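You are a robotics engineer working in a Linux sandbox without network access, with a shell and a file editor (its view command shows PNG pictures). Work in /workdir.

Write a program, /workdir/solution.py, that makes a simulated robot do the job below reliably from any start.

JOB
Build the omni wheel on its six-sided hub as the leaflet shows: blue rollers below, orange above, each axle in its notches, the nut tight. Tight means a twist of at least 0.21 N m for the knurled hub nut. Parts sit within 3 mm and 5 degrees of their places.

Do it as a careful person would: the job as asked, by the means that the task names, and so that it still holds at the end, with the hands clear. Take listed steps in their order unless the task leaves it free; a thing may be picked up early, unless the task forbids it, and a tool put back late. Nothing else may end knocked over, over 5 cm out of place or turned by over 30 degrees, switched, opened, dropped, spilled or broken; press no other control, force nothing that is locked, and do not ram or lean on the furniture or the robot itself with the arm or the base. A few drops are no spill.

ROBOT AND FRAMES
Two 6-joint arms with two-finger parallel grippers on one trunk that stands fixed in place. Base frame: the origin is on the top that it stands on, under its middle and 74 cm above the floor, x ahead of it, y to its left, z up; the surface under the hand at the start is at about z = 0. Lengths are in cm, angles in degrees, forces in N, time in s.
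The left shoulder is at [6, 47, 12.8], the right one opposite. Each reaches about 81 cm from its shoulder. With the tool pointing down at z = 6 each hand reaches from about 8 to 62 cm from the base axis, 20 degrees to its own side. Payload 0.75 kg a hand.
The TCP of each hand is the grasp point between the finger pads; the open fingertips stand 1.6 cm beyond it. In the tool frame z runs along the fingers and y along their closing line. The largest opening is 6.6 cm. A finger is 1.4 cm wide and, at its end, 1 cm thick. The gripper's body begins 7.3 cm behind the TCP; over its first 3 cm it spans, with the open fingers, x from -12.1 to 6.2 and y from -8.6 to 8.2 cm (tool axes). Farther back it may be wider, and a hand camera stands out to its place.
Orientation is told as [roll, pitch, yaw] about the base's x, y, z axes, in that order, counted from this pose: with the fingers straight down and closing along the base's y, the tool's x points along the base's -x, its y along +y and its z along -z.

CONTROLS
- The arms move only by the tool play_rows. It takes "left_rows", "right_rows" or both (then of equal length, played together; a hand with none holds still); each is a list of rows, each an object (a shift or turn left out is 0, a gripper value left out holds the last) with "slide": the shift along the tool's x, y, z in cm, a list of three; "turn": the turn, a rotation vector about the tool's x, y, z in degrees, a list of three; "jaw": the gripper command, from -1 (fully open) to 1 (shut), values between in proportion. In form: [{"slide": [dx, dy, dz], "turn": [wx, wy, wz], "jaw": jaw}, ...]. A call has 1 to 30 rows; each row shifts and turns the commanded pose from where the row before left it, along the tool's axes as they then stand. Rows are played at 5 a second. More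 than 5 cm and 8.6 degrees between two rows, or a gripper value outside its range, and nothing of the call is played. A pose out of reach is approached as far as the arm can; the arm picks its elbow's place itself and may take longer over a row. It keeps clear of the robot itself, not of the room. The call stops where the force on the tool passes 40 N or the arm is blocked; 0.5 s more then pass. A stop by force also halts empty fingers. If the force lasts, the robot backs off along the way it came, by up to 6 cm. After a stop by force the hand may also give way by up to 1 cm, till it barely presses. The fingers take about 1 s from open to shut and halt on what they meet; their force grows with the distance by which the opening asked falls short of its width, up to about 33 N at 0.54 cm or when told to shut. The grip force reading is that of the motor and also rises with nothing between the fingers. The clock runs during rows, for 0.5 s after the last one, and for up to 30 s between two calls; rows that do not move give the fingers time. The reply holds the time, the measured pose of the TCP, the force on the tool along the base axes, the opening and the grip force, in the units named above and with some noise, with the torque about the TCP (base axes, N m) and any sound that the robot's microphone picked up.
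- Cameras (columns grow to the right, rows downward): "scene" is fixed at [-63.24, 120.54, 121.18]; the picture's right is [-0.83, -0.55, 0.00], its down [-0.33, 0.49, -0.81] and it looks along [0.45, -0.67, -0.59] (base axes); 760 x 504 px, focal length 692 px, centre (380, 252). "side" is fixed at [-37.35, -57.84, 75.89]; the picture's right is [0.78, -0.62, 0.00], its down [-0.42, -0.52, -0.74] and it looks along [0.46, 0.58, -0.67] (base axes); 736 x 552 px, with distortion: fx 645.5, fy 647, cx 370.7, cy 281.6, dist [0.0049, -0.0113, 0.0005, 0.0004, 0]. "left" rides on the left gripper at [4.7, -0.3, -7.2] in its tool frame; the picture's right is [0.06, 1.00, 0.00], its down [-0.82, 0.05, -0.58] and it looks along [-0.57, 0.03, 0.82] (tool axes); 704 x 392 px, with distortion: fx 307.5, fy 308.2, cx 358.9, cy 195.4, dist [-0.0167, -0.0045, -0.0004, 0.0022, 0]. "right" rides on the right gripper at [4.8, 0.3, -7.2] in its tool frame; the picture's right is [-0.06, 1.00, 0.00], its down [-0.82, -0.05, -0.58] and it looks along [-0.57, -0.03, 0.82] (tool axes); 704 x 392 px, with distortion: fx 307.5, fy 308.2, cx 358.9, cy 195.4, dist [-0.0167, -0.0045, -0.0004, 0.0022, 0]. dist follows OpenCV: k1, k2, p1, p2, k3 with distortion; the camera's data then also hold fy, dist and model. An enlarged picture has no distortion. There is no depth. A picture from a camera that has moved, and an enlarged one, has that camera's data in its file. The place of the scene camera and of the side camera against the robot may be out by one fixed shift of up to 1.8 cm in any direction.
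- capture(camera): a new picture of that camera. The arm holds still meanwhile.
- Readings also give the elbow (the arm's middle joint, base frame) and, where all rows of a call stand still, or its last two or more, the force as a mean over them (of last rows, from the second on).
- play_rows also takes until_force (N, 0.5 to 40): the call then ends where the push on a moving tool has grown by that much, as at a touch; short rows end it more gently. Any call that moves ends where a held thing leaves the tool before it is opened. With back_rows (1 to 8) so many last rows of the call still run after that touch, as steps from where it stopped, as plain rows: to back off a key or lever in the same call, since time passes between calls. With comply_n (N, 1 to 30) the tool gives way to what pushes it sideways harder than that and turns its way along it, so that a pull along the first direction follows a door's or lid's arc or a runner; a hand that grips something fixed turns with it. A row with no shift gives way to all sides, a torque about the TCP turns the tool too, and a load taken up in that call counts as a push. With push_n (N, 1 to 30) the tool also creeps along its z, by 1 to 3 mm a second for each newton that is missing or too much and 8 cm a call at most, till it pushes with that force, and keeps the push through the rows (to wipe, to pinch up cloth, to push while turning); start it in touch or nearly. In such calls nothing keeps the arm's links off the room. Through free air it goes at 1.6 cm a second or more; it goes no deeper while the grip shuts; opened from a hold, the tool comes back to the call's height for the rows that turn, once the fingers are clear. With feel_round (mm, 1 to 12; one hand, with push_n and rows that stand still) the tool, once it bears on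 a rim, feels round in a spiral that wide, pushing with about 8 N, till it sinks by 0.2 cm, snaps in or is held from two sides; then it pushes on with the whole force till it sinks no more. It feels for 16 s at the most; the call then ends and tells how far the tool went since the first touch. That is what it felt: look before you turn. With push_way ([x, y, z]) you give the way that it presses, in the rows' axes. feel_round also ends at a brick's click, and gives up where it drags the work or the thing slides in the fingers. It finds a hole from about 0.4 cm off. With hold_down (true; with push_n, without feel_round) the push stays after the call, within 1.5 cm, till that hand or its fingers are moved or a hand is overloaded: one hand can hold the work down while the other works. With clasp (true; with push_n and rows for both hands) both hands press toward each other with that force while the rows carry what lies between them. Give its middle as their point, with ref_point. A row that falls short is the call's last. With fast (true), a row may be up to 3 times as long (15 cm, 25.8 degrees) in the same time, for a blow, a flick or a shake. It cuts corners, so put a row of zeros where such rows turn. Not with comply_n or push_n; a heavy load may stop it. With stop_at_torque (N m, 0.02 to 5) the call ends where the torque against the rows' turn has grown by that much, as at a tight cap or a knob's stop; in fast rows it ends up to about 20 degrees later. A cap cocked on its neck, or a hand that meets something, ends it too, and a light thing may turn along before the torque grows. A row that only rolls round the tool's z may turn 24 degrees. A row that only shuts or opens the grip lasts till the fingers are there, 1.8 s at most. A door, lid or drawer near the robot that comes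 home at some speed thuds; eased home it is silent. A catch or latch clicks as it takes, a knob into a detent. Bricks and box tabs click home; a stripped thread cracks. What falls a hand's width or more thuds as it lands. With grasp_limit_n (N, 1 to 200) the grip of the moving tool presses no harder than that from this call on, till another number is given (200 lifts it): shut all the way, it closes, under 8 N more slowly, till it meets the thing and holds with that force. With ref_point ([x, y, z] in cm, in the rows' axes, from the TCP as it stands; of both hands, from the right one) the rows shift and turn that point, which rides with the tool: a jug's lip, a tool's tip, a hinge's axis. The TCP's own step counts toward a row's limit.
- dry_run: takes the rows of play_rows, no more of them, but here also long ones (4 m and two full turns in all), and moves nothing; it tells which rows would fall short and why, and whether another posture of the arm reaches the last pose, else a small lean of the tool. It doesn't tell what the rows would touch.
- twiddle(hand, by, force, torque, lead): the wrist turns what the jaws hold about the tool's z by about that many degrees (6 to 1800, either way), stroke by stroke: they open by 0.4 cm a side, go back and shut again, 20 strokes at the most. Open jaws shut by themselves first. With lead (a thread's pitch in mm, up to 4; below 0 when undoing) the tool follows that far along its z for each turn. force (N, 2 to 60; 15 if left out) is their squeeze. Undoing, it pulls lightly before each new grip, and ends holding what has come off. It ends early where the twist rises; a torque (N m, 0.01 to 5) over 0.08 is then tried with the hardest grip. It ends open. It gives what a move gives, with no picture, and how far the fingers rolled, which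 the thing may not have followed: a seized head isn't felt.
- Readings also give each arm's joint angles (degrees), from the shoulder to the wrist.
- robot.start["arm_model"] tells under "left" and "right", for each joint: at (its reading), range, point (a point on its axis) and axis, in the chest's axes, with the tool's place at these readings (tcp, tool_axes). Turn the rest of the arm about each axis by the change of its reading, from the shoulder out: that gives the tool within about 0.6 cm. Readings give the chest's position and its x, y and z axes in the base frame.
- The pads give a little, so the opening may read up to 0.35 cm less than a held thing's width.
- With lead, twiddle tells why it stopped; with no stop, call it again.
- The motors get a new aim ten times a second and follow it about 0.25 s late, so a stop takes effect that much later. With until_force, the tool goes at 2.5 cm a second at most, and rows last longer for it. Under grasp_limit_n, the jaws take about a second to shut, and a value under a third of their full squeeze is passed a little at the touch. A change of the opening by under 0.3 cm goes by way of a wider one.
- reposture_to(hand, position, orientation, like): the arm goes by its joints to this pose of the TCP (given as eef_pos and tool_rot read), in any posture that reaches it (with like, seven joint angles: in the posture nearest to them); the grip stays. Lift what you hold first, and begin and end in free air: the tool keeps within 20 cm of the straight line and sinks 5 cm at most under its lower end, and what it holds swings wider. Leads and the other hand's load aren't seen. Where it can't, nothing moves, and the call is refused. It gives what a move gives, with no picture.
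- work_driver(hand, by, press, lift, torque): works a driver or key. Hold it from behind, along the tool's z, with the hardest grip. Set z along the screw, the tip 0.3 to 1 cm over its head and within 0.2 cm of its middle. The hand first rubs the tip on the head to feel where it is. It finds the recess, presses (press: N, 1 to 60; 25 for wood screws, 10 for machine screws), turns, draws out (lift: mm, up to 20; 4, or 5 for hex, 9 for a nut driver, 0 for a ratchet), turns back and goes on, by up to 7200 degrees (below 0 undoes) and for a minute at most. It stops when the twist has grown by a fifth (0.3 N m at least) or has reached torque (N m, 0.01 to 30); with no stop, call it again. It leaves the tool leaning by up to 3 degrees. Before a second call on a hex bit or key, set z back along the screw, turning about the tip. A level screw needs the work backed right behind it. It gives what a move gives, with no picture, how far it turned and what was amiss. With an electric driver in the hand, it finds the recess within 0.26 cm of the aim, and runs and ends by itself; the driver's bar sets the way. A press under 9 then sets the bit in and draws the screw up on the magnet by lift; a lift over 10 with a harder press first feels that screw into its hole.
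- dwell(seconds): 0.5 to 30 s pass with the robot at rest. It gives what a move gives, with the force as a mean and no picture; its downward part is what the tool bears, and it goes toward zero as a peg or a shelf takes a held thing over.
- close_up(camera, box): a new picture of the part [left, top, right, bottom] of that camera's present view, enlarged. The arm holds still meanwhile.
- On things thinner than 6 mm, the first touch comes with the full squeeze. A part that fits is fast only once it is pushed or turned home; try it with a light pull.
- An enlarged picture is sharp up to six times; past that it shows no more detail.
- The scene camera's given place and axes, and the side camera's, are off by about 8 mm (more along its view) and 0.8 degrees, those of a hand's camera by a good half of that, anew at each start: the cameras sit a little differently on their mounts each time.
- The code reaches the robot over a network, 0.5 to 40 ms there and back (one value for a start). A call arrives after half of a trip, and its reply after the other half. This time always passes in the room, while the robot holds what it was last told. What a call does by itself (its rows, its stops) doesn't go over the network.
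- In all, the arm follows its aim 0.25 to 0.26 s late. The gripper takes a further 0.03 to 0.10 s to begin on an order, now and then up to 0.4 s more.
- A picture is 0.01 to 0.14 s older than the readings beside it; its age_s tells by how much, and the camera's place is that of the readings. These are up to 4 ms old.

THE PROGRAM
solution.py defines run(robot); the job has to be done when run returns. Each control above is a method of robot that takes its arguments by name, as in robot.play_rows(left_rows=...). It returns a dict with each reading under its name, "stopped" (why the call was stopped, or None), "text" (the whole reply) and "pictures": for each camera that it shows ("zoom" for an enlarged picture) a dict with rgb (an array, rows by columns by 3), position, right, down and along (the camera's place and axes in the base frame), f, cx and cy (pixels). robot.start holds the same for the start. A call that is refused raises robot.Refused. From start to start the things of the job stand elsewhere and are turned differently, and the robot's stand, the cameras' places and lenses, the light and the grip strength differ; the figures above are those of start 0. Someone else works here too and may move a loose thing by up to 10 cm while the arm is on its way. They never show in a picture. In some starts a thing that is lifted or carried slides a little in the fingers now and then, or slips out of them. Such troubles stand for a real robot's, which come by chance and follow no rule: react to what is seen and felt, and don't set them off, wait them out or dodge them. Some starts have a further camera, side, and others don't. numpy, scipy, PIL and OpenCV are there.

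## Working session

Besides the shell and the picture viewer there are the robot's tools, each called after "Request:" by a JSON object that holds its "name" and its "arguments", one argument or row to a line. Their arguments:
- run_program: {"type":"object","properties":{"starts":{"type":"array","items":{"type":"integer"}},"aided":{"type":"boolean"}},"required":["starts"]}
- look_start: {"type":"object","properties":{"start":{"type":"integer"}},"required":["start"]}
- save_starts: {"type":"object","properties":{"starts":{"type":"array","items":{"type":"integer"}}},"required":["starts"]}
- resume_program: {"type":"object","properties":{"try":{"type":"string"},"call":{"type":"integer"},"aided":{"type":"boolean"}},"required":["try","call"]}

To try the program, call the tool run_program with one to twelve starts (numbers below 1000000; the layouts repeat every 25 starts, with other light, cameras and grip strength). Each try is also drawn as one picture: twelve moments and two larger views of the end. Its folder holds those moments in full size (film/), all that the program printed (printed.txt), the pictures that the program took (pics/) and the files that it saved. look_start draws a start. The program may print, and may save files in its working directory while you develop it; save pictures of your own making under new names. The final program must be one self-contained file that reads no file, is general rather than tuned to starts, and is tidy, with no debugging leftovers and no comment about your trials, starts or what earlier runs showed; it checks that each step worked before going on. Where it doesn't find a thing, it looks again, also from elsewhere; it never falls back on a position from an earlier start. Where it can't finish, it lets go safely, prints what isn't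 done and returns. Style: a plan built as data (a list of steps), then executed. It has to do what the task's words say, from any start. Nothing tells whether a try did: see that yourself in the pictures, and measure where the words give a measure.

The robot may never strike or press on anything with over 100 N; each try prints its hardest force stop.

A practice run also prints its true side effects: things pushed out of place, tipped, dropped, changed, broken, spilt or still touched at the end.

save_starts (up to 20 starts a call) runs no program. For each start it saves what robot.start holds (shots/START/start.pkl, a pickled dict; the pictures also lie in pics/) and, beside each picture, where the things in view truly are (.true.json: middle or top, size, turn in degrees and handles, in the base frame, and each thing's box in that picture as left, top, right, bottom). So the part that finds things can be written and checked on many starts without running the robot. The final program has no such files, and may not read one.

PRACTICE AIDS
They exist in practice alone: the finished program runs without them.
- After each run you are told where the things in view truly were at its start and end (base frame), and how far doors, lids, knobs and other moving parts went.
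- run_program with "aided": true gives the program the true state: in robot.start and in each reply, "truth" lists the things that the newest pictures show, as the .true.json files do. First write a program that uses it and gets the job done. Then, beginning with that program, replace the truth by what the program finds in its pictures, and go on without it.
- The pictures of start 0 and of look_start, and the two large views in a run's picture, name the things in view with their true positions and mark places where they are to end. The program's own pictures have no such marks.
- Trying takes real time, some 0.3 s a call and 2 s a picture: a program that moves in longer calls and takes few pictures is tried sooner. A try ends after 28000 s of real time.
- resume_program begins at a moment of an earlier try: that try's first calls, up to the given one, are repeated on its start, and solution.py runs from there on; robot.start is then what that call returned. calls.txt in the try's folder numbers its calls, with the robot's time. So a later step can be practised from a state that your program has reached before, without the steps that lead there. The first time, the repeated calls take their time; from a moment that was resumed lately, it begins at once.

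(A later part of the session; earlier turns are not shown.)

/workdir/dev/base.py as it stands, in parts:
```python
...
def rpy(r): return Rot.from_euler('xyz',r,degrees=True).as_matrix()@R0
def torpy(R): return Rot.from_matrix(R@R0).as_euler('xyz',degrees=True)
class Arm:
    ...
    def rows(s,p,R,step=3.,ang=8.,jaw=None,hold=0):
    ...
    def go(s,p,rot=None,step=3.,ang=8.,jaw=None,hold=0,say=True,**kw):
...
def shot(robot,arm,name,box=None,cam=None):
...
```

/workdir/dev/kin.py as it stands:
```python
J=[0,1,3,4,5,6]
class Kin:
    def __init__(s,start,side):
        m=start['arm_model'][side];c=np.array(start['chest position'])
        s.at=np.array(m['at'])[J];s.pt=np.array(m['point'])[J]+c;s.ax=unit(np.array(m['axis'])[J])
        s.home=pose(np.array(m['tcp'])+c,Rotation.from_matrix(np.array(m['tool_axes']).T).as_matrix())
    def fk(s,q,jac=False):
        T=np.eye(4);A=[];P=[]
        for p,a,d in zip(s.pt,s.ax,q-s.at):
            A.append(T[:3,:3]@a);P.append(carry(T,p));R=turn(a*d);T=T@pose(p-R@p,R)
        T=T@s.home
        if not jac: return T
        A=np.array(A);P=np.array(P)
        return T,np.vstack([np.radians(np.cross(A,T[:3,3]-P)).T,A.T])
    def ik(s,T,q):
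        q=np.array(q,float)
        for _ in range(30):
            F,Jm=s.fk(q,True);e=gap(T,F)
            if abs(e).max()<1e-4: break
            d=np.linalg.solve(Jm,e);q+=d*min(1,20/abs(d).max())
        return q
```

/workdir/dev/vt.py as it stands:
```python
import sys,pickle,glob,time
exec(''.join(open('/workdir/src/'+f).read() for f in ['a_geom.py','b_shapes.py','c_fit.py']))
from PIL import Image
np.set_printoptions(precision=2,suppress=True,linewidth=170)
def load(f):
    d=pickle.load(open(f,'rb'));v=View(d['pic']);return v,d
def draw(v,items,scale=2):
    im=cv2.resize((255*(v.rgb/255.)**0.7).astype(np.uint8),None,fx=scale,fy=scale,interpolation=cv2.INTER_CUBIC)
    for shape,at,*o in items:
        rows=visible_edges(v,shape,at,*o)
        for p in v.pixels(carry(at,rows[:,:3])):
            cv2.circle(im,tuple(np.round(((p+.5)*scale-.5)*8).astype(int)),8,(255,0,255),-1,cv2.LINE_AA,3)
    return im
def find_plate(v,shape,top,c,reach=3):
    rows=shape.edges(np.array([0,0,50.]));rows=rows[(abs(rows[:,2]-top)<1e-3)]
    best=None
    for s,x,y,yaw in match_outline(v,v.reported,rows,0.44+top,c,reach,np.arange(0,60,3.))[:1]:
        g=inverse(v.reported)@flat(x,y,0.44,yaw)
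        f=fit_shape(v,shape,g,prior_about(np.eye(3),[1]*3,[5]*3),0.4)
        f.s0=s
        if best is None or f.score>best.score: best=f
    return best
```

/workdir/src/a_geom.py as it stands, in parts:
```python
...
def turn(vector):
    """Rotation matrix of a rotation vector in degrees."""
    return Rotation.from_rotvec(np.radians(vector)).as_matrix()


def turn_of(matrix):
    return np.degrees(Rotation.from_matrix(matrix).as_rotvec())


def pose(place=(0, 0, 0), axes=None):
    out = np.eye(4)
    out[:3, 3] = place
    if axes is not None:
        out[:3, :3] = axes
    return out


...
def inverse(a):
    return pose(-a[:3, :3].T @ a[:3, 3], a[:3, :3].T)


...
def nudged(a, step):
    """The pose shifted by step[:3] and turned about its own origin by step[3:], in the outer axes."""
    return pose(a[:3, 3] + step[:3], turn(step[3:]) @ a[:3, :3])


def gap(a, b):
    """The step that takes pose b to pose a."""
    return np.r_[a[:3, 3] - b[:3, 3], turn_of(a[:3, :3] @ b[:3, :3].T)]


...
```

```bash
cd /workdir; cat dev/t2.py; cat dev/e2.py | head -60; python -c "
import pickle
d=pickle.load(open('shots/0/start.pkl','rb'));print(d.keys());import pprint;pprint.pprint(d['arm_model'],width=200,compact=True)"
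```

```text
from vt import *
S=build_shapes()
out={}
for run,c,cm in [('006_start2',(20.2,17.3,-81),(15.4,-16.8,-76)),('006_start3',(18.2,21.8,-83),(16.5,-14.5,-82))]:
  for f in sorted(glob.glob(f'/workdir/runs/{run}/[AM]*.pkl')):
    v,d=load(f);left='/A' in f;cc=c if left else cm
    r=find_plate(v,S['lower carrier' if left else 'middle carrier'],1.6 if left else 2.42,cc[:2]);w=v.reported@r.at
    yaw=yaw_of(w);ty=yaw+wrap(cc[2]-yaw,60)
    true=flat(cc[0],cc[1],.44,ty)@inverse(r.at)
    rd=d['read'];s='left' if left else 'right'
    tool=pose(rd[s+'_eef_pos'],Rotation.from_euler('xyz',rd[s+'_tool_rot'],degrees=True).as_matrix()@np.diag([-1,1,-1]))
    tt=true@inverse(v.reported)@tool
    q=np.array(rd[s+'_joint angles'])
    print(f[-7:-4],'%.2f'%r.score,tool[:3,3],'cam',gap(true,v.reported),'tcp',gap(tt,tool)[:3],q[[0,1,3,4,5,6]])
    out[f]=dict(true=true,rep=v.reported,tool=tool,q=q,at=r.at)
pickle.dump(out,open('t2.pkl','wb'))
def run(robot):
    L=Arm(robot,'left');Rr=Arm(robot,'right')
    T={t['name']:np.array(t['centre']) for t in robot.start['truth']}
    def look(A,name,c,box=[117,0,587,262]):
        shot(robot,A,name,box)
    def at(c,yaw,back,z):
        a=np.radians(yaw);return [c[0]+back*np.cos(a),c[1]+back*np.sin(a),z]
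    L.go([30,40,25],[0,0,-30],say=False)
    L.go([14.5,22,20],[0,0,-90],say=False)
    shot(robot,L,'full',[0,0,704,392])
    c=T['lower carrier'];k=0
    for yaw,back,z in [(-90,-3,9),(-120,-3,9),(-150,-3,9),(-190,-3,9),(-150,-3,9),(-90,-3,9),(-50,-3,9),(-10,-3,9),(-50,-3,9),(-90,-3,9)]:
        L.go(at(c,yaw,back,z),[0,0,yaw],hold=1,say=False);look(L,'A%02d'%k,c);k+=1
    p0=L.cp.copy()
    for d in [(1,0,0),(2,0,0),(1,0,0),(0,0,0),(-1,0,0),(0,0,0),(0,1,0),(0,2,0),(0,0,0),(0,-1,0),(0,0,0),(0,0,2),(0,0,0),(0,0,-2),(0,0,0)]:
        L.go(p0+d,hold=1,say=False);look(L,'A%02d'%k,c);k+=1
    for ro in [(8,0,-90),(0,0,-90),(-8,0,-90),(0,0,-90),(0,8,-90),(0,0,-90),(0,-8,-90),(0,0,-90)]:
        L.go(p0,ro,hold=1,say=False);look(L,'A%02d'%k,c);k+=1
    h=T['six-sided hub']
    L.go(p0+[0,0,4],say=False)
    L.go(at(h,-90,-4,12),[0,0,-90],hold=1,say=False);look(L,'H0',h);shot(robot,L,'H0z',[264,40,440,240])
    L.go(at(h,-90,-8,9),[0,0,-90],hold=1,say=False);look(L,'H1',h,[117,100,587,362])
    L.go([8,22,14],say=False)
    L.go([6,22,6],hold=1,say=False);look(L,'B0',h);shot(robot,L,'B0z',[264,60,440,160])
    L.go([6,22,14],say=False)
    Rr.go([15,-25,20],[0,0,90],say=False)
    c=T['middle carrier'];k=0
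    for yaw,back,z in [(90,-3,10),(120,-3,10),(160,-3,10),(90,-3,10),(50,-3,10),(10,-3,10),(90,-3,10)]:
        Rr.go(at(c,yaw,back,z),[0,0,yaw],hold=1,say=False);look(Rr,'M%02d'%k,c);k+=1
    c=T['star cover']
    Rr.go(at(c,90,-2,9),[0,0,90],hold=1);look(Rr,'S00',c)
    Rr.go(at(c,60,-2,9),[0,0,60],hold=1);look(Rr,'S01',c)
dict_keys(['stopped', 'text', 'clock', 'left_eef_pos', 'left_tool_rot', 'left_wrist_force', 'left_moment', 'left_gripper_width', 'left_gripper_force', 'left_joint angles', 'left_elbow', 'right_eef_pos', 'right_tool_rot', 'right_wrist_force', 'right_moment', 'right_gripper_width', 'right_gripper_force', 'right_joint angles', 'right_elbow', 'chest position', 'chest axes', 'pictures', 'arm_model'])
{'left': {'at': [0.18, -3.71, 0.0, 99.41, 0.11, 85.54, -0.36],
          'axis': [[0.0, 0.0, -1.0], [0.0031, 1.0, 0.0], [0.0, 0.0, 0.0], [0.0031, 1.0, 0.0], [-0.995, 0.0031, 0.0994], [0.0029, 1.0, -0.0019], [0.0217, 0.0018, 0.9998]],
          'point': [[6.0, 47.0, -4.8], [6.0, 47.0, 0.0], [6.0, 47.0, 0.0], [10.0, 46.99, 30.33], [29.9, 46.93, 28.34], [39.86, 46.9, 27.34], [39.63, 46.88, 16.87]],
          'range': [[-175.0, 175.0], [-104.0, 70.0], [0.0, 0.0], [2.0, 178.0], [-175.0, 175.0], [-105.0, 126.0], [-175.0, 175.0]],
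          'slides': [False, False, False, False, False, False, False],
          'tcp': [39.43, 46.86, 7.37],
          'tool_axes': [[-0.9997, 0.0084, 0.0209], [0.0083, 1.0, -0.002], [-0.0209, -0.0018, -0.9998]]},
 'right': {'at': [16.67, -10.42, 0.0, 81.44, -0.01, 110.03, 16.73],
           'axis': [[0.0, 0.0, 1.0], [-0.2869, 0.958, 0.0], [0.0, 0.0, 0.0], [-0.2869, 0.958, 0.0], [0.9059, 0.2713, 0.3253], [-0.2868, 0.958, -0.0002], [-0.0174, -0.0054, -0.9998]],
           'point': [[6.0, -47.0, -4.8], [6.0, -47.0, 0.0], [6.0, -47.0, 0.0], [6.41, -46.88, 30.59], [24.53, -41.45, 37.09], [33.59, -38.74, 40.34], [33.41, -38.8, 29.87]],
           'range': [[-175.0, 175.0], [-104.0, 70.0], [0.0, 0.0], [2.0, 178.0], [-175.0, 175.0], [-105.0, 126.0], [-175.0, 175.0]],
           'slides': [False, False, False, False, False, False, False],
           'tcp': [33.25, -38.85, 20.37],
           'tool_axes': [[-0.9999, 0.002, 0.0166], [0.0019, 1.0, -0.0055], [-0.0166, -0.0054, -0.9998]]}}
```

```bash
cd /workdir; python mont.py v/a.png 2 runs/007_start3/F0.png runs/007_start3/Fz2.png runs/007_start3/X0z.png runs/007_start3/X1z.png; cat mont.py
```

```text
import sys
from PIL import Image
out=sys.argv[1]; n=int(sys.argv[2]); fs=sys.argv[3:]
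ims=[Image.open(f).convert('RGB') for f in fs]
w=max(i.width for i in ims);h=max(i.height for i in ims)
W=Image.new('RGB',(w*n,h*((len(ims)+n-1)//n)))
for k,i in enumerate(ims): W.paste(i,(w*(k%n),h*(k//n)))
W.save(out)
```

View /workdir/v/a.png

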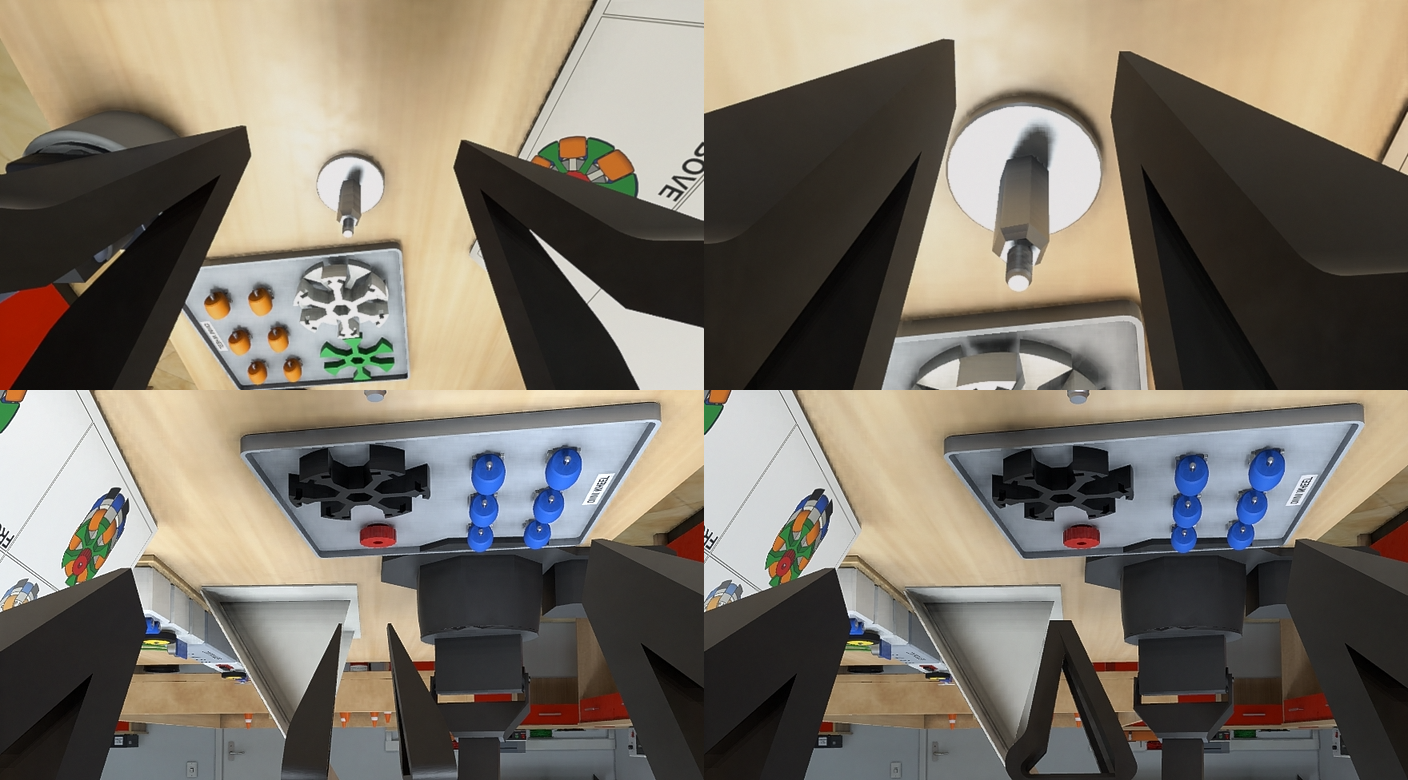

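```bash
cd /workdir/dev; cat > t3.py <<'EOF'
from vt import *
exec(open('kin.py').read())
from scipy.optimize import least_squares
D=pickle.load(open('t2.pkl','rb'))
for st in (2,3):
  start=pickle.load(open(f'../shots/{st}/start.pkl','rb'))
  K=Kin(start,'left')
  fs=[f for f in D if f'start{st}/A' in f]
  Q=[K.ik(D[f]['tool'],D[f]['q'][J]) for f in fs]
  M=inverse(D[fs[0]]['tool'])@D[fs[0]]['rep']
  print('mount',M[:3,3],'qdiff',np.abs(np.array(Q)-[D[f]['q'][J] for f in fs]).max(0))
  P0=D[fs[0]]['true']@D[fs[0]]['at']
  def fk2(q,geo):
    T=np.eye(4)
    for k,(p,a,d) in enumerate(zip(K.pt,K.ax,q-K.at)):
        R=turn(a*d);T=T@pose(p-R@p,R)
    return T@K.home
  def res(x,mode):
    out=[]
    for f,q in zip(fs,Q):
        T=K.fk(q+x[:6]);C=T@nudged(M,x[6:12])
        P=nudged(P0,np.r_[x[12:14],0,0,0,x[14]])
        g=gap(C@D[f]['at'],P);out.append(g/[.03,.03,.03,.2,.2,.2])
    return np.r_[np.ravel(out),x[:6]/2,x[6:9]/.3,x[9:12]/.4,x[12:14]/.03,x[14]/.3]
  s=least_squares(res,np.zeros(15),args=(0,))
  print(st,s.x)
  r=s.fun[:6*len(fs)].reshape(-1,6)*[.03,.03,.03,.2,.2,.2]
  print('rms',np.sqrt((r**2).mean(0)))
  for f,x,q in zip(fs,r,Q): print(f[-7:-4],x,q.round(0))
EOF
python t3.py
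```

```text
mount [ 4.89 -0.36 -7.16] qdiff [0.08 0.09 0.12 0.09 0.16 0.13]
2 [ 0.42 -0.63  0.33  0.6  -1.25  1.32  0.02 -0.17 -0.1   0.42 -0.43 -0.03  0.01 -0.02 -0.19]
rms [0.01 0.01 0.02 0.05 0.06 0.04]
A00 [-0.01 -0.01 -0.04 -0.09  0.04 -0.02] [ 62.  -4. 122.  -1.  61. -27.]
A01 [ 0.01 -0.    0.02  0.08 -0.   -0.03] [ 61.  -2. 121.  -1.  62. -59.]
A02 [ 0.01 -0.02  0.02 -0.1  -0.01  0.01] [ 60.   0. 118.  -1.  63. -90.]
A03 [ 0.02 -0.01  0.04 -0.07 -0.09  0.02] [  60.    4.  114.   -1.   63. -129.]
A04 [-0.01 -0.    0.01 -0.01 -0.01 -0.03] [ 60.   1. 117.  -1.  62. -90.]
A05 [-0.01 -0.01 -0.01 -0.02 -0.06  0.13] [ 62.  -3. 122.  -1.  61. -28.]
A06 [ 0.02  0.02  0.03  0.05 -0.04  0.02] [ 66.  -4. 123.  -1.  62.  16.]
A07 [ 0.02 -0.01  0.01  0.01 -0.11  0.03] [ 69.  -2. 121.  -1.  62.  59.]
A08 [-0.    0.02  0.03  0.01  0.06  0.02] [ 66.  -3. 122.  -1.  62.  17.]
A09 [-0.    0.02  0.01  0.02  0.01 -0.04] [ 62.  -4. 122.  -1.  62. -27.]
A10 [ 0.   -0.01  0.    0.04 -0.13 -0.01] [ 60.  -3. 122.  -1.  62. -29.]
A11 [-0.02 -0.02  0.04  0.   -0.05 -0.1 ] [ 59.  -2. 121.  -1.  62. -30.]
A12 [-0.05 -0.    0.03  0.04  0.01 -0.04] [ 60.  -2. 121.  -1.  62. -30.]
A13 [-0.01 -0.01 -0.03 -0.05 -0.08  0.03] [ 62.  -3. 122.  -1.  62. -28.]
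A14 [ 0.01  0.   -0.04 -0.05  0.09 -0.02] [ 63.  -4. 123.  -1.  62. -26.]
A15 [-0.    0.03  0.    0.04  0.02  0.02] [ 62.  -4. 123.  -1.  62. -27.]
A16 [ 0.01 -0.01  0.01  0.04 -0.07  0.03] [ 61.  -5. 124.  -1.  62. -28.]
A17 [ 0.01 -0.02  0.   -0.01 -0.05 -0.01] [ 61.  -6. 125.  -1.  62. -29.]
A18 [0.   0.   0.01 0.08 0.01 0.01] [ 62.  -4. 123.  -1.  62. -28.]
A19 [ 0.01  0.01 -0.03  0.03  0.03  0.01] [ 63.  -3. 121.  -1.  62. -27.]
A20 [-0.   -0.    0.01 -0.    0.04 -0.05] [ 62.  -3. 122.  -1.  62. -27.]
A21 [-0.01 -0.02 -0.03 -0.05  0.1  -0.09] [ 62.  -5. 121.  -1.  66. -27.]
A22 [ 0.    0.01 -0.03  0.03  0.03 -0.03] [ 62.  -4. 122.  -1.  62. -27.]
A23 [ 0.   -0.01  0.02 -0.08 -0.04  0.03] [ 62.  -2. 124.  -1.  58. -27.]
A24 [-0.01  0.    0.   -0.02  0.07  0.04] [ 62.  -3. 123.  -1.  62. -27.]
A25 [-0.    0.02 -0.03  0.06 -0.04  0.02] [ 67.  -5. 125. -10.  58. -18.]
A26 [-0.01 -0.03 -0.01 -0.02  0.11 -0.01] [ 62.  -4. 123.  -1.  61. -27.]
A27 [ 0.01 -0.    0.01  0.01 -0.02  0.04] [ 58.  -1. 120.   6.  66. -35.]
A28 [-0.01  0.01 -0.02 -0.01  0.    0.03] [ 62.  -3. 122.  -1.  62. -28.]
A29 [ 0.03  0.    0.02 -0.02 -0.01 -0.02] [ 64.   0. 118.  -5.  69. -24.]
A30 [-0.    0.01 -0.02  0.02  0.03  0.  ] [ 63.  -3. 122.  -2.  62. -27.]
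A31 [ 0.01  0.02 -0.02  0.06  0.01 -0.05] [ 60.  -8. 127.   4.  54. -33.]
A32 [ 0.    0.   -0.    0.06 -0.01 -0.02] [ 62.  -4. 123.  -1.  62. -27.]
mount [ 4.52 -0.25 -7.13] qdiff [0.12 0.07 0.15 0.08 0.18 0.13]
3 [-0.94  0.12 -0.55 -0.17  2.11 -2.63  0.07  0.29  0.37 -0.29 -0.43  0.06 -0.02  0.01  0.56]
rms [0.02 0.02 0.02 0.08 0.09 0.09]
A00 [-0.    0.   -0.01  0.01  0.01  0.02] [ 61. -13. 132.  -1.  61. -28.]
A01 [ 0.01 -0.01  0.02  0.06 -0.14  0.02] [ 59. -11. 131.  -1.  61. -60.]
A02 [-0.01 -0.01 -0.04  0.05  0.01  0.06] [ 58.  -8. 128.  -1.  61. -91.]
A03 [-0.    0.01 -0.02  0.07 -0.12  0.06] [  59.   -5.  124.   -1.   61. -130.]
A04 [ 0.01  0.02 -0.02  0.07 -0.11  0.31] [ 58.  -7. 127.  -1.  61. -91.]
A05 [-0.01 -0.01  0.01 -0.   -0.    0.1 ] [ 61. -12. 132.  -1.  61. -28.]
A06 [-0.03  0.01  0.    0.03 -0.09 -0.04] [ 66. -12. 132.  -1.  61.  17.]
A07 [ 0.02 -0.    0.   -0.02 -0.04  0.25] [ 69. -11. 130.  -1.  61.  59.]
A08 [-0.04  0.04 -0.   -0.02 -0.06 -0.23] [ 66. -13. 132.  -1.  61.  17.]
A09 [-0.    0.01  0.   -0.03 -0.01 -0.04] [ 62. -13. 132.  -1.  61. -28.]
A10 [ 0.01  0.   -0.01  0.01 -0.06 -0.01] [ 60. -12. 131.  -1.  61. -29.]
A11 [ 0.02  0.02 -0.01 -0.01 -0.15  0.02] [ 58. -11. 131.  -1.  61. -31.]
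A12 [ 0.    0.01  0.01 -0.01  0.01 -0.06] [ 59. -11. 131.  -1.  61. -30.]
A13 [-0.   -0.02  0.01 -0.04 -0.01  0.03] [ 61. -12. 132.  -1.  61. -28.]
A14 [-0.   -0.03  0.   -0.06 -0.04 -0.04] [ 63. -13. 132.  -1.  61. -26.]
A15 [ 0.01  0.01  0.    0.02  0.03 -0.02] [ 62. -13. 132.  -1.  61. -28.]
A16 [-0.02 -0.01  0.04 -0.06 -0.06  0.03] [ 60. -14. 133.  -1.  61. -29.]
A17 [ 0.   -0.01  0.05  0.06 -0.06 -0.04] [ 59. -16. 135.  -1.  61. -30.]
A18 [ 0.01  0.01  0.01 -0.03 -0.06 -0.02] [ 61. -13. 133.  -1.  61. -28.]
A19 [ 0.01  0.02 -0.    0.11  0.1  -0.06] [ 62. -11. 131.  -1.  61. -27.]
A20 [-0.02  0.    0.    0.    0.08 -0.01] [ 62. -12. 132.  -1.  61. -28.]
A21 [-0.01  0.   -0.02 -0.07  0.04  0.02] [ 62. -14. 130.  -1.  66. -28.]
A22 [-0.01 -0.01 -0.04  0.02  0.08 -0.06] [ 62. -13. 131.  -1.  62. -28.]
A23 [ 0.    0.01 -0.01  0.01  0.01  0.05] [ 62. -11. 134.  -1.  57. -27.]
A24 [-0.01 -0.02  0.03 -0.01  0.07 -0.02] [ 62. -13. 132.  -1.  61. -28.]
A25 [ 0.01 -0.   -0.    0.04 -0.11 -0.03] [ 67. -14. 134. -10.  59. -18.]
A26 [ 0.   -0.    0.    0.01 -0.02  0.01] [ 62. -13. 133.  -2.  61. -27.]
A27 [-0.02 -0.03 -0.   -0.19  0.17 -0.09] [ 56. -10. 130.   6.  65. -37.]
A28 [ 0.03  0.01 -0.01  0.04 -0.09  0.06] [ 61. -12. 132.  -1.  61. -29.]
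A29 [-0.03 -0.01 -0.01  0.25  0.25  0.  ] [ 64.  -8. 128.  -5.  68. -24.]
A30 [-0.   -0.03 -0.   -0.16  0.01 -0.08] [ 62. -12. 132.  -1.  61. -28.]
A31 [ 0.02  0.01  0.02  0.03 -0.15  0.02] [ 58. -17. 136.   4.  55. -34.]
A32 [ 0.01  0.01 -0.    0.08 -0.02  0.02] [ 61. -13. 133.  -1.  61. -28.]
```

```bash
cd /workdir; python mont.py v/a.png 3 runs/004_start0/pics/00[1-5]_zoom.png runs/004_start0/pics/006_zoom.png; python - <<'EOF'
from PIL import Image
i=Image.open('/workdir/v/a.png');print(i.size);i.resize((i.width*2//3,i.height*2//3)).save('/workdir/v/a.png')
EOF
```

```text
(2208, 1100)
```

View /workdir/v/a.png

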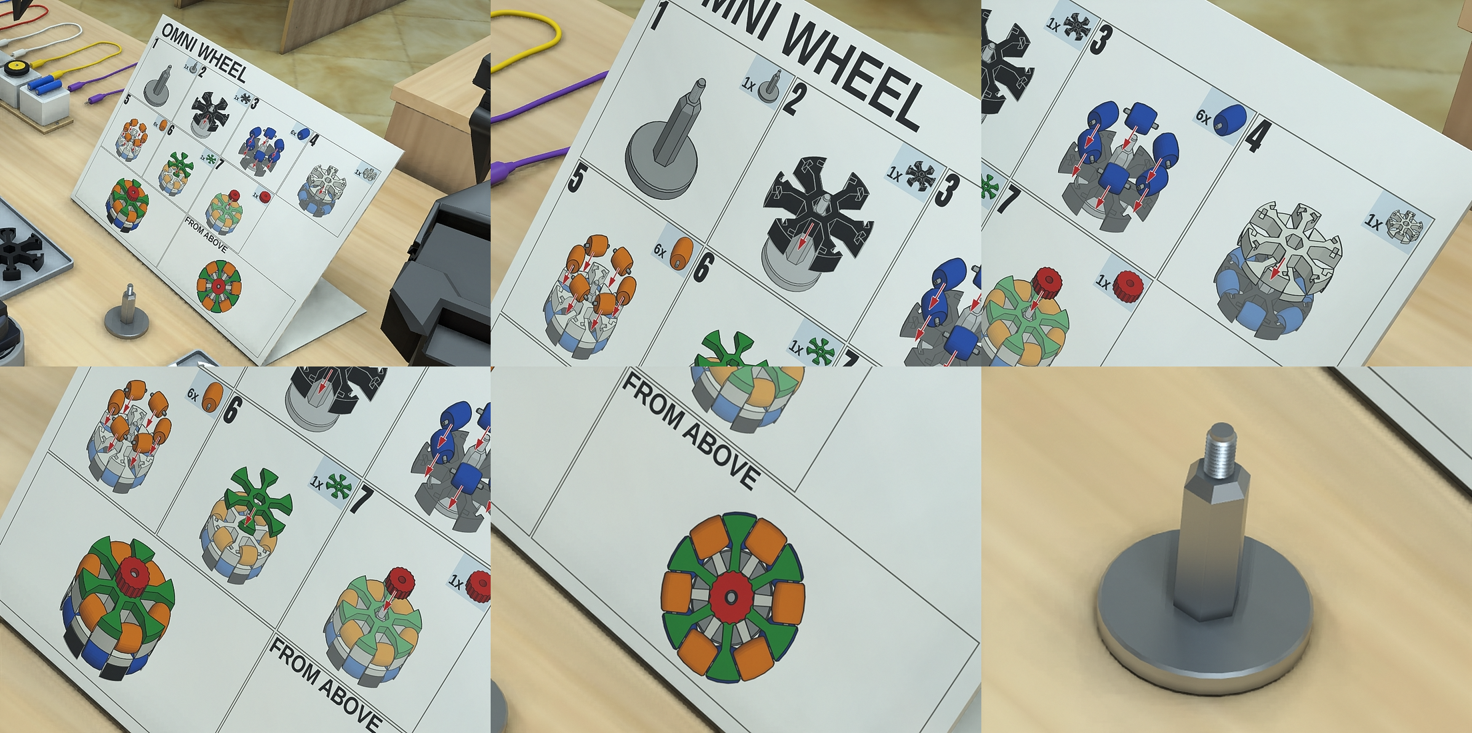

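```bash
cd /workdir; grep -h -i -m6 "short\|dry" runs/00[3457]*/printed.txt | cut -c1-700; python - <<'EOF'
import json,glob,numpy as np
for s in range(25):
    T={}
    for f in glob.glob(f'shots/{s}/pics/*.true.json'):
        for t in json.load(open(f))['things']: T[(t['name'],tuple(t['centre']))]=t
    def g(n): return [(*t['centre'][:2],t['yaw']) for (k,_),t in T.items() if n in k]
    b=sorted(g('blue'),key=lambda p:np.hypot(p[0]+1.5,p[1]+1.2));o=sorted(g('orange'),key=lambda p:np.hypot(p[0]+1.5,p[1]+1.2))
    print(s,'hub',g('hub'),'low',g('lower'),'mid',g('middle'),'b',len(b),b[:1],b[-1:],'o',len(o),o[:1],o[-1:],len(glob.glob(f'shots/{s}/pics/*side.png')))
EOF
```

```text
[9, 0, 3] -90 left hand would fall short: row 1 (row 1: the arm would meet the robot's body; short by 2.4 cm and 0.0 degrees; no clear posture reaches the last pose from here)
[11, 0, 3] 180 left hand would fall short: row 1 (row 1: the arm would meet the robot's body; short by 4.3 cm and 13.0 degrees; no clear posture reaches the last pose from here; it does with the tool turned by [-11.0, 11.0, 0.0] degrees about the base axes)
[9, 0, 3] 180 left hand would fall short: row 1 (row 1: the arm would meet the robot's body; short by 7.0 cm and 22.0 degrees; no clear posture reaches the last pose from here; it does with the tool turned by [0.0, 15.0, 0.0] degrees about the base axes)
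[5, 34, 2.5] -90 left hand would fall short: row 1 (row 1: the arm would meet the robot's body; short by 0.8 cm and 0.0 degrees; no clear posture reaches the last pose from here; it does with the tool turned by [11.0, 11.0, 0.0] degrees about the base axes)
0 hub [(18.5, -5.9, -114.0)] low [(14.5, 13.9, -93.0)] mid [(15.0, -21.1, -93.0)] b 6 [(0.8, 13.5, -93.0)] [(6.4, 27.2, -93.0)] o 6 [(1.5, -19.8, -93.0)] [(5.6, -34.0, -93.0)] 1
1 hub [(20.1, -2.5, -85.0)] low [(17.1, 16.2, -98.0)] mid [(16.7, -17.7, -84.0)] b 6 [(3.5, 16.8, -98.0)] [(10.1, 30.0, -98.0)] o 6 [(3.1, -18.4, -84.0)] [(9.4, -31.9, -84.0)] 1
2 hub [(14.5, 0.6, -97.0)] low [(20.2, 17.3, -81.0)] mid [(15.4, -16.8, -76.0)] b 6 [(6.9, 14.0, -81.0)] [(9.4, 28.6, -81.0)] o 6 [(2.0, -19.5, -76.0)] [(10.2, -31.8, -76.0)] 1
3 hub [(17.4, -1.0, -77.0)] low [(18.2, 21.8, -83.0)] mid [(16.5, -14.5, -82.0)] b 6 [(4.9, 18.9, -83.0)] [(7.9, 33.4, -83.0)] o 6 [(3.0, -15.8, -82.0)] [(9.7, -29.0, -82.0)] 1
4 hub [(12.7, 2.8, -85.0)] low [(16.1, 21.7, -87.0)] mid [(17.3, -14.5, -78.0)] b 6 [(2.6, 19.8, -87.0)] [(6.7, 34.0, -87.0)] o 6 [(3.9, -16.7, -78.0)] [(11.5, -29.3, -78.0)] 1
5 hub [(12.9, 0.9, -100.0)] low [(19.4, 20.4, -87.0)] mid [(18.0, -17.8, -96.0)] b 6 [(5.9, 18.5, -87.0)] [(10.0, 32.8, -87.0)] o 6 [(4.5, -15.7, -96.0)] [(7.8, -30.1, -96.0)] 1
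6 hub [(13.7, 2.4, -90.0)] low [(17.6, 15.9, -99.0)] mid [(16.8, -14.1, -91.0)] b 6 [(3.9, 16.9, -99.0)] [(10.9, 29.9, -99.0)] o 6 [(3.3, -13.1, -91.0)] [(7.8, -27.2, -91.0)] 1
7 hub [(20.3, 0.8, -113.0)] low [(15.5, 16.8, -105.0)] mid [(18.2, -16.3, -96.0)] b 6 [(2.1, 19.1, -105.0)] [(10.3, 31.5, -105.0)] o 6 [(4.7, -14.1, -96.0)] [(7.9, -28.5, -96.0)] 1
8 hub [(19.1, -0.9, -94.0)] low [(17.9, 16.6, -102.0)] mid [(17.8, -13.9, -86.0)] b 6 [(4.3, 18.2, -102.0)] [(11.9, 30.9, -102.0)] o 6 [(4.2, -14.2, -86.0)] [(10.0, -27.8, -86.0)] 1
9 hub [(20.2, 3.7, -75.0)] low [(15.5, 17.2, -90.0)] mid [(19.2, -12.7, -86.0)] b 6 [(1.9, 16.1, -90.0)] [(6.7, 30.0, -90.0)] o 6 [(5.6, -12.9, -86.0)] [(11.4, -26.6, -86.0)] 1
10 hub [(17.5, -0.9, -86.0)] low [(20.6, 15.8, -85.0)] mid [(17.7, -18.1, -93.0)] b 6 [(7.1, 13.4, -85.0)] [(10.7, 27.8, -85.0)] o 6 [(4.1, -16.6, -93.0)] [(8.1, -30.9, -93.0)] 1
11 hub [(16.7, 2.9, -115.0)] low [(19.8, 21.3, -74.0)] mid [(19.9, -16.1, -92.0)] b 6 [(7.1, 16.4, -74.0)] [(7.8, 31.2, -74.0)] o 6 [(6.3, -14.8, -92.0)] [(10.5, -29.0, -92.0)] 1
12 hub [(20.3, -2.2, -79.0)] low [(20.4, 16.6, -88.0)] mid [(17.0, -16.2, -81.0)] b 6 [(6.9, 15.0, -88.0)] [(11.2, 29.1, -88.0)] o 6 [(3.5, -17.7, -81.0)] [(10.5, -30.8, -81.0)] 1
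13 hub [(17.7, -1.1, -99.0)] low [(17.4, 16.7, -100.0)] mid [(14.8, -20.1, -90.0)] b 6 [(3.8, 17.9, -100.0)] [(10.9, 30.8, -100.0)] o 6 [(1.2, -19.5, -90.0)] [(6.1, -33.4, -90.0)] 1
14 hub [(18.1, -1.6, -102.0)] low [(17.6, 17.1, -99.0)] mid [(16.7, -16.6, -74.0)] b 6 [(4.0, 18.1, -99.0)] [(10.9, 31.2, -99.0)] o 6 [(3.4, -19.7, -74.0)] [(12.0, -31.8, -74.0)] 1
15 hub [(20.2, 1.0, -112.0)] low [(17.9, 18.9, -77.0)] mid [(19.4, -14.0, -95.0)] b 6 [(4.9, 14.7, -77.0)] [(6.4, 29.5, -77.0)] o 6 [(6.0, -12.1, -95.0)] [(9.5, -26.5, -95.0)] 1
16 hub [(20.8, 1.8, -63.0)] low [(15.1, 20.7, -87.0)] mid [(18.1, -15.2, -87.0)] b 6 [(1.6, 18.9, -87.0)] [(5.8, 33.1, -87.0)] o 6 [(4.5, -15.1, -87.0)] [(9.9, -28.9, -87.0)] 1
17 hub [(14.5, -2.6, -68.0)] low [(15.3, 16.5, -97.0)] mid [(17.9, -16.9, -89.0)] b 6 [(1.7, 17.0, -97.0)] [(8.2, 30.3, -97.0)] o 6 [(4.3, -16.5, -89.0)] [(9.4, -30.4, -89.0)] 1
18 hub [(15.5, -2.9, -80.0)] low [(19.2, 17.0, -77.0)] mid [(18.8, -21.1, -92.0)] b 6 [(6.2, 12.7, -77.0)] [(7.7, 27.5, -77.0)] o 6 [(5.2, -20.0, -92.0)] [(9.6, -34.1, -92.0)] 1
19 hub [(15.2, -1.6, -66.0)] low [(19.1, 17.1, -88.0)] mid [(19.0, -17.9, -87.0)] b 6 [(5.5, 15.3, -88.0)] [(9.7, 29.5, -88.0)] o 6 [(5.4, -17.8, -87.0)] [(10.9, -31.6, -87.0)] 1
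20 hub [(17.9, -3.1, -87.0)] low [(19.4, 14.6, -91.0)] mid [(20.5, -20.3, -100.0)] b 6 [(5.8, 13.6, -91.0)] [(10.9, 27.5, -91.0)] o 6 [(7.2, -17.4, -100.0)] [(9.6, -32.0, -100.0)] 1
21 hub [(15.4, -0.9, -63.0), (17.2, 30.3, -85.0)] low [(18.2, 18.7, -85.0)] mid [(17.3, -16.2, -88.0)] b 5 [(4.8, 16.4, -85.0)] [(8.3, 30.7, -85.0)] o 6 [(3.6, -16.0, -88.0)] [(8.9, -29.8, -88.0)] 1
22 hub [(19.6, -0.3, -74.0)] low [(20.4, 17.6, -86.0)] mid [(14.4, -18.6, -90.0)] b 6 [(6.9, 15.5, -86.0)] [(10.7, 29.8, -86.0)] o 6 [(0.8, -17.9, -90.0)] [(5.6, -31.9, -90.0)] 1
23 hub [(18.0, 0.0, -64.0)] low [(19.5, 16.2, -90.0)] mid [(14.9, -17.3, -86.0)] b 6 [(5.9, 15.0, -90.0)] [(10.8, 29.0, -90.0)] o 6 [(1.3, -17.5, -86.0)] [(6.9, -31.1, -86.0)] 1
24 hub [(19.6, 2.1, -100.0)] low [(15.7, 18.0, -103.0)] mid [(19.8, -13.3, -94.0)] b 6 [(2.2, 19.9, -103.0)] [(10.0, 32.5, -103.0)] o 6 [(6.3, -11.7, -94.0)] [(10.1, -26.0, -94.0)] 1
```

```bash
cd /workdir; python - <<'EOF'
import json,glob,numpy as np
R=[]
for s in range(25):
    T={}
    for f in glob.glob(f'shots/{s}/pics/*.true.json'):
        for t in json.load(open(f))['things']: T[(t['name'],tuple(t['centre']))]=t
    for n,side,sg in (('blue','left',1),('orange','right',-1)):
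        p=[(*t['centre'][:2],t['yaw']) for (k,_),t in T.items() if n in k]
        for x in p:
            if np.hypot(x[0]+1.5,x[1]+1.2)<18.5 or np.hypot(x[0]-6,x[1]-47*sg)<16: R.append((s,side,*x))
print(len(R))
open('dev/e6.py','w').write('R='+repr(R)+'''
import re
def run(robot):
    A={s:Arm(robot,s) for s in ('left','right')}
    A['left'].go([30,40,25],[0,0,-30],say=False);A['left'].go([12,22,14],[0,0,-90],say=False)
    A['right'].go([30,-35,25],[0,0,30],say=False);A['right'].go([12,-22,14],[0,0,90],say=False)
    for a in A.values():
        robot.reposture_to(hand=a.side,position=list(a.cp),orientation=list(torpy(a.cR)))
    out=open('dry.txt','w')
    def dry(side,p,Rm,yaw):
        a=A[side];y0=-90 if side=='left' else 90
        mid=rpy([0,0,(yaw+y0)/2]);rows=[];cp,cR=a.cp,a.cR
        for pp,RR in ((cp,mid),(cp,Rm),(np.r_[p[:2],12],Rm),(np.array(p),Rm)):
            rows.append({'slide':(cR.T@(pp-cp)).tolist(),'turn':turn_of(cR.T@RR).tolist()});cp,cR=pp,RR
        t=robot.dry_run(**{side+'_rows':rows})['text'];out.write(f'{side} {p} {yaw} {t}\\n')
        m=re.findall(r'row 4: (.*?); short by ([\\d.]+) cm and ([\\d.]+)',t)
        return 'ok' if 'fall short' not in t else (f'{m[0][1]}/{m[0][2]}' if m else 'way')
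    for s,side,x,y,yaw in R:
        if side=='right': yaw+=180
        sg=1 if side=='left' else -1
        r0=dry(side,[x,y,2.6],rpy([0,0,yaw]),yaw)
        if r0=='ok': continue
        res=[dry(side,[x,y,2.6],rpy([0,0,yaw])@turn(t),yaw) for t in ([12,0,0],[-12,0,0],[0,12,0],[0,-12,0])]
        res+=[dry(side,[x,y,2.6],rpy([0,0,yaw+d]),yaw+d) for d in (180,-180)]
        print(s,side[0],x,y,yaw,r0,*res)
    for side,sg in (('left',1),('right',-1)):
      for hx in (13,14.5,16):
        res=[]
        for th,yaw in ((180,-90),(150,-120),(210,-60),(120,30),(120,-150),(240,-30),(240,-210),(90,-180),(270,-180),(60,-210),(300,-150)):
            res.append(dry(side,[hx+4.1*np.cos(np.radians(th)),sg*4.1*np.sin(np.radians(th)),3],rpy([0,0,sg*yaw]),sg*yaw))
        print(side,hx,*res)
    L=A['left']
    for k,yaw in enumerate((-90,-135,-180,-45)):
        L.go([15,0,8+4],[0,0,yaw],say=False)
        shot(robot,L,'side%d'%k,[230,30,640,338],'side');shot(robot,L,'scene%d'%k,None,'scene')
''')
EOF
cat src/a_geom.py dev/kin.py dev/base.py dev/e6.py > solution.py
```

```text
81
```

Request:
{"name": "run_program", "arguments": {
  "starts": [0]
}}

```text
start 0: the program ran to its end; ended at 21 s after 237 calls; force stops 0; side effects: none; picture: runs/010_start0/film.png
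truly, at the start (base frame, cm): six-sided hub middle [18.5, -5.9, 3.5], turned -114.0 degrees; lower carrier middle [14.5, 13.9, 1.2], turned -93.0 degrees; middle carrier middle [15.0, -21.1, 1.6], turned -93.0 degrees; star cover middle [14.5, -33.7, 0.8], turned -93.0 degrees; blue roller middle [1.6, 27.5, 1.5], turned -93.0 degrees; blue roller middle [1.2, 20.5, 1.5], turned -93.0 degrees; blue roller middle [0.8, 13.5, 1.5], turned -93.0 degrees; blue roller middle [6.4, 27.2, 1.5], turned -93.0 degrees; blue roller middle [6.0, 20.2, 1.5], turned -93.0 degrees; blue roller middle [5.6, 13.2, 1.5], turned -93.0 degrees; orange roller middle [1.5, -19.8, 1.5], turned -93.0 degrees; orange roller middle [1.2, -26.8, 1.5], turned -93.0 degrees; orange roller middle [0.8, -33.8, 1.5], turned -93.0 degrees; orange roller middle [6.3, -20.0, 1.5], turned -93.0 degrees; orange roller middle [6.0, -27.0, 1.5], turned -93.0 degrees; orange roller middle [5.6, -34.0, 1.5], turned -93.0 degrees
truly, at the end (base frame, cm): six-sided hub middle [18.5, -5.9, 3.5], turned -114.0 degrees; lower carrier middle [14.5, 13.9, 1.2], turned -93.0 degrees; middle carrier middle [15.0, -21.1, 1.6], turned -93.0 degrees; star cover middle [14.5, -33.7, 0.8], turned -93.0 degrees; blue roller middle [1.6, 27.5, 1.5], turned -93.0 degrees; blue roller middle [1.2, 20.5, 1.5], turned -93.0 degrees; blue roller middle [0.8, 13.5, 1.5], turned -93.0 degrees; blue roller middle [6.4, 27.2, 1.5], turned -93.0 degrees; blue roller middle [6.0, 20.2, 1.5], turned -93.0 degrees; blue roller middle [5.6, 13.2, 1.5], turned -93.0 degrees; orange roller middle [1.5, -19.8, 1.5], turned -93.0 degrees; orange roller middle [1.2, -26.8, 1.5], turned -93.0 degrees; orange roller middle [0.8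, -33.8, 1.5], turned -93.0 degrees; orange roller middle [6.3, -20.0, 1.5], turned -93.0 degrees; orange roller middle [6.0, -27.0, 1.5], turned -93.0 degrees; orange roller middle [5.6, -34.0, 1.5], turned -93.0 degrees
0 l 0.8 13.5 -93.0 3.5/0.0 ok 9.1/0.0 way ok way way
0 r 0.8 -33.8 87.0 2.0/0.0 1.5/0.0 3.3/0.0 ok 4.5/0.0 way way
0 r 5.6 -34.0 87.0 2.0/0.0 ok 1.5/0.0 ok 2.8/0.0 way way
2 r 5.5 -33.0 104.0 2.0/0.0 2.9/0.0 1.5/0.0 ok 2.6/0.0 way 4.0/0.0
4 l 1.9 33.8 -87.0 2.0/0.0 3.0/0.0 1.5/0.0 ok 3.6/0.0 way way
4 l 6.7 34.0 -87.0 2.2/0.0 1.5/0.0 2.9/0.0 ok 2.9/0.0 way way
7 l 5.6 32.7 -105.0 2.0/0.0 1.2/0.0 2.9/0.0 ok 2.6/0.0 3.1/0.0 way
13 r 1.3 -33.5 90.0 2.0/0.0 1.5/0.0 2.8/0.0 ok 2.7/0.0 way way
14 r 7.3 -33.1 106.0 2.0/0.0 3.3/0.0 1.5/0.0 1.5/0.0 4.8/0.0 way 4.2/0.0
18 r 9.6 -34.1 88.0 2.0/0.0 3.3/0.0 1.3/0.0 ok 3.8/0.0 way 5.1/0.0
24 l 5.3 33.5 -103.0 2.2/0.0 1.5/0.0 3.2/0.0 ok 4.1/0.0 5.3/0.0 way
24 l 10.0 32.5 -103.0 2.0/0.0 0.7/0.0 3.3/0.0 ok 2.9/0.0 1.7/0.0 way
left 13 4.3/0.0 ok ok ok 1.0/0.0 ok 1.7/0.0 ok ok ok ok
left 14.5 ok ok ok ok ok ok ok ok ok ok ok
left 16 ok ok ok ok ok ok ok ok ok ok ok
right 13 4.3/0.0 ok ok ok 1.2/0.0 ok 1.7/0.0 ok ok ok ok
right 14.5 ok ok ok ok ok ok ok ok ok ok ok
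right 16 ok ok ok ok ok ok ok ok ok ok ok
shot side0 2.3s (550, 736, 3) 1156.2
shot scene0 1.4s (504, 760, 3) 692.4
shot side1 1.6s (550, 736, 3) 1156.2
shot scene1 1.3s (504, 760, 3) 692.4
shot side2 1.7s (550, 736, 3) 1156.2
shot scene2 1.3s (504, 760, 3) 692.4
shot side3 1.8s (550, 736, 3) 1156.2
shot scene3 1.5s (504, 760, 3) 692.4
```

```bash
cd /workdir; python mont.py v/a.png 2 runs/010_start0/side[0-3].png; sed -n '1,8p' runs/010_start0/dry.txt | cut -c1-420; grep -m3 "\[0.8, -33.8" runs/010_start0/dry.txt | cut -c1-420
```

```text
left [0.8, 13.5, 2.6] -93.0 left hand would fall short: row 4 (row 4: the arm would meet the robot's body; short by 3.5 cm and 0.0 degrees; no clear posture reaches the last pose from here; it does with the tool turned by [1.0, 15.0, 0.0] degrees about the base axes)
left [0.8, 13.5, 2.6] -93.0 every row is in reach
left [0.8, 13.5, 2.6] -93.0 left hand would fall short: row 4 (row 4: the arm would meet the robot's body; short by 9.1 cm and 0.0 degrees; no clear posture reaches the last pose from here; it does with the tool turned by [-1.0, -15.0, 0.0] degrees about the base axes)
left [0.8, 13.5, 2.6] -93.0 left hand would fall short: row 3, 4 (row 3: the arm would meet the robot's body; short by 0.7 cm and 0.0 degrees; no clear posture reaches the last pose from here; it does with the tool turned by [-15.0, 1.0, 0.0] degrees about the base axes)
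left [0.8, 13.5, 2.6] -93.0 every row is in reach
left [0.8, 13.5, 2.6] 87.0 left hand would fall short: row 3, 4 (row 3: joint 6 at its end (1 is at the shoulder); short by 7.3 cm and 0.0 degrees; another posture of the arm reaches the last pose)
left [0.8, 13.5, 2.6] -273.0 left hand would fall short: row 2, 3 (row 2: joint 6 at its end (1 is at the shoulder); short by 0.1 cm and 21.0 degrees; another posture of the arm reaches the last pose)
left [5.6, 13.2, 2.6] -93.0 every row is in reach
right [0.8, -33.8, 2.6] 87.0 right hand would fall short: row 4 (row 4: the arm would meet the robot's body; short by 2.0 cm and 0.0 degrees; no clear posture reaches the last pose from here; it does with the tool turned by [-11.0, -10.0, 0.0] degrees about the base axes)
right [0.8, -33.8, 2.6] 87.0 right hand would fall short: row 4 (row 4: the arm would meet the robot's body; short by 1.5 cm and 0.0 degrees; no clear posture reaches the last pose from here; it does with the tool turned by [-11.0, -10.0, -2.0] degrees about the base axes)
right [0.8, -33.8, 2.6] 87.0 right hand would fall short: row 4 (row 4: the arm would meet the robot's body; short by 3.3 cm and 0.0 degrees; no clear posture reaches the last pose from here; it does with the tool turned by [-11.0, -10.0, 2.0] degrees about the base axes)
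```

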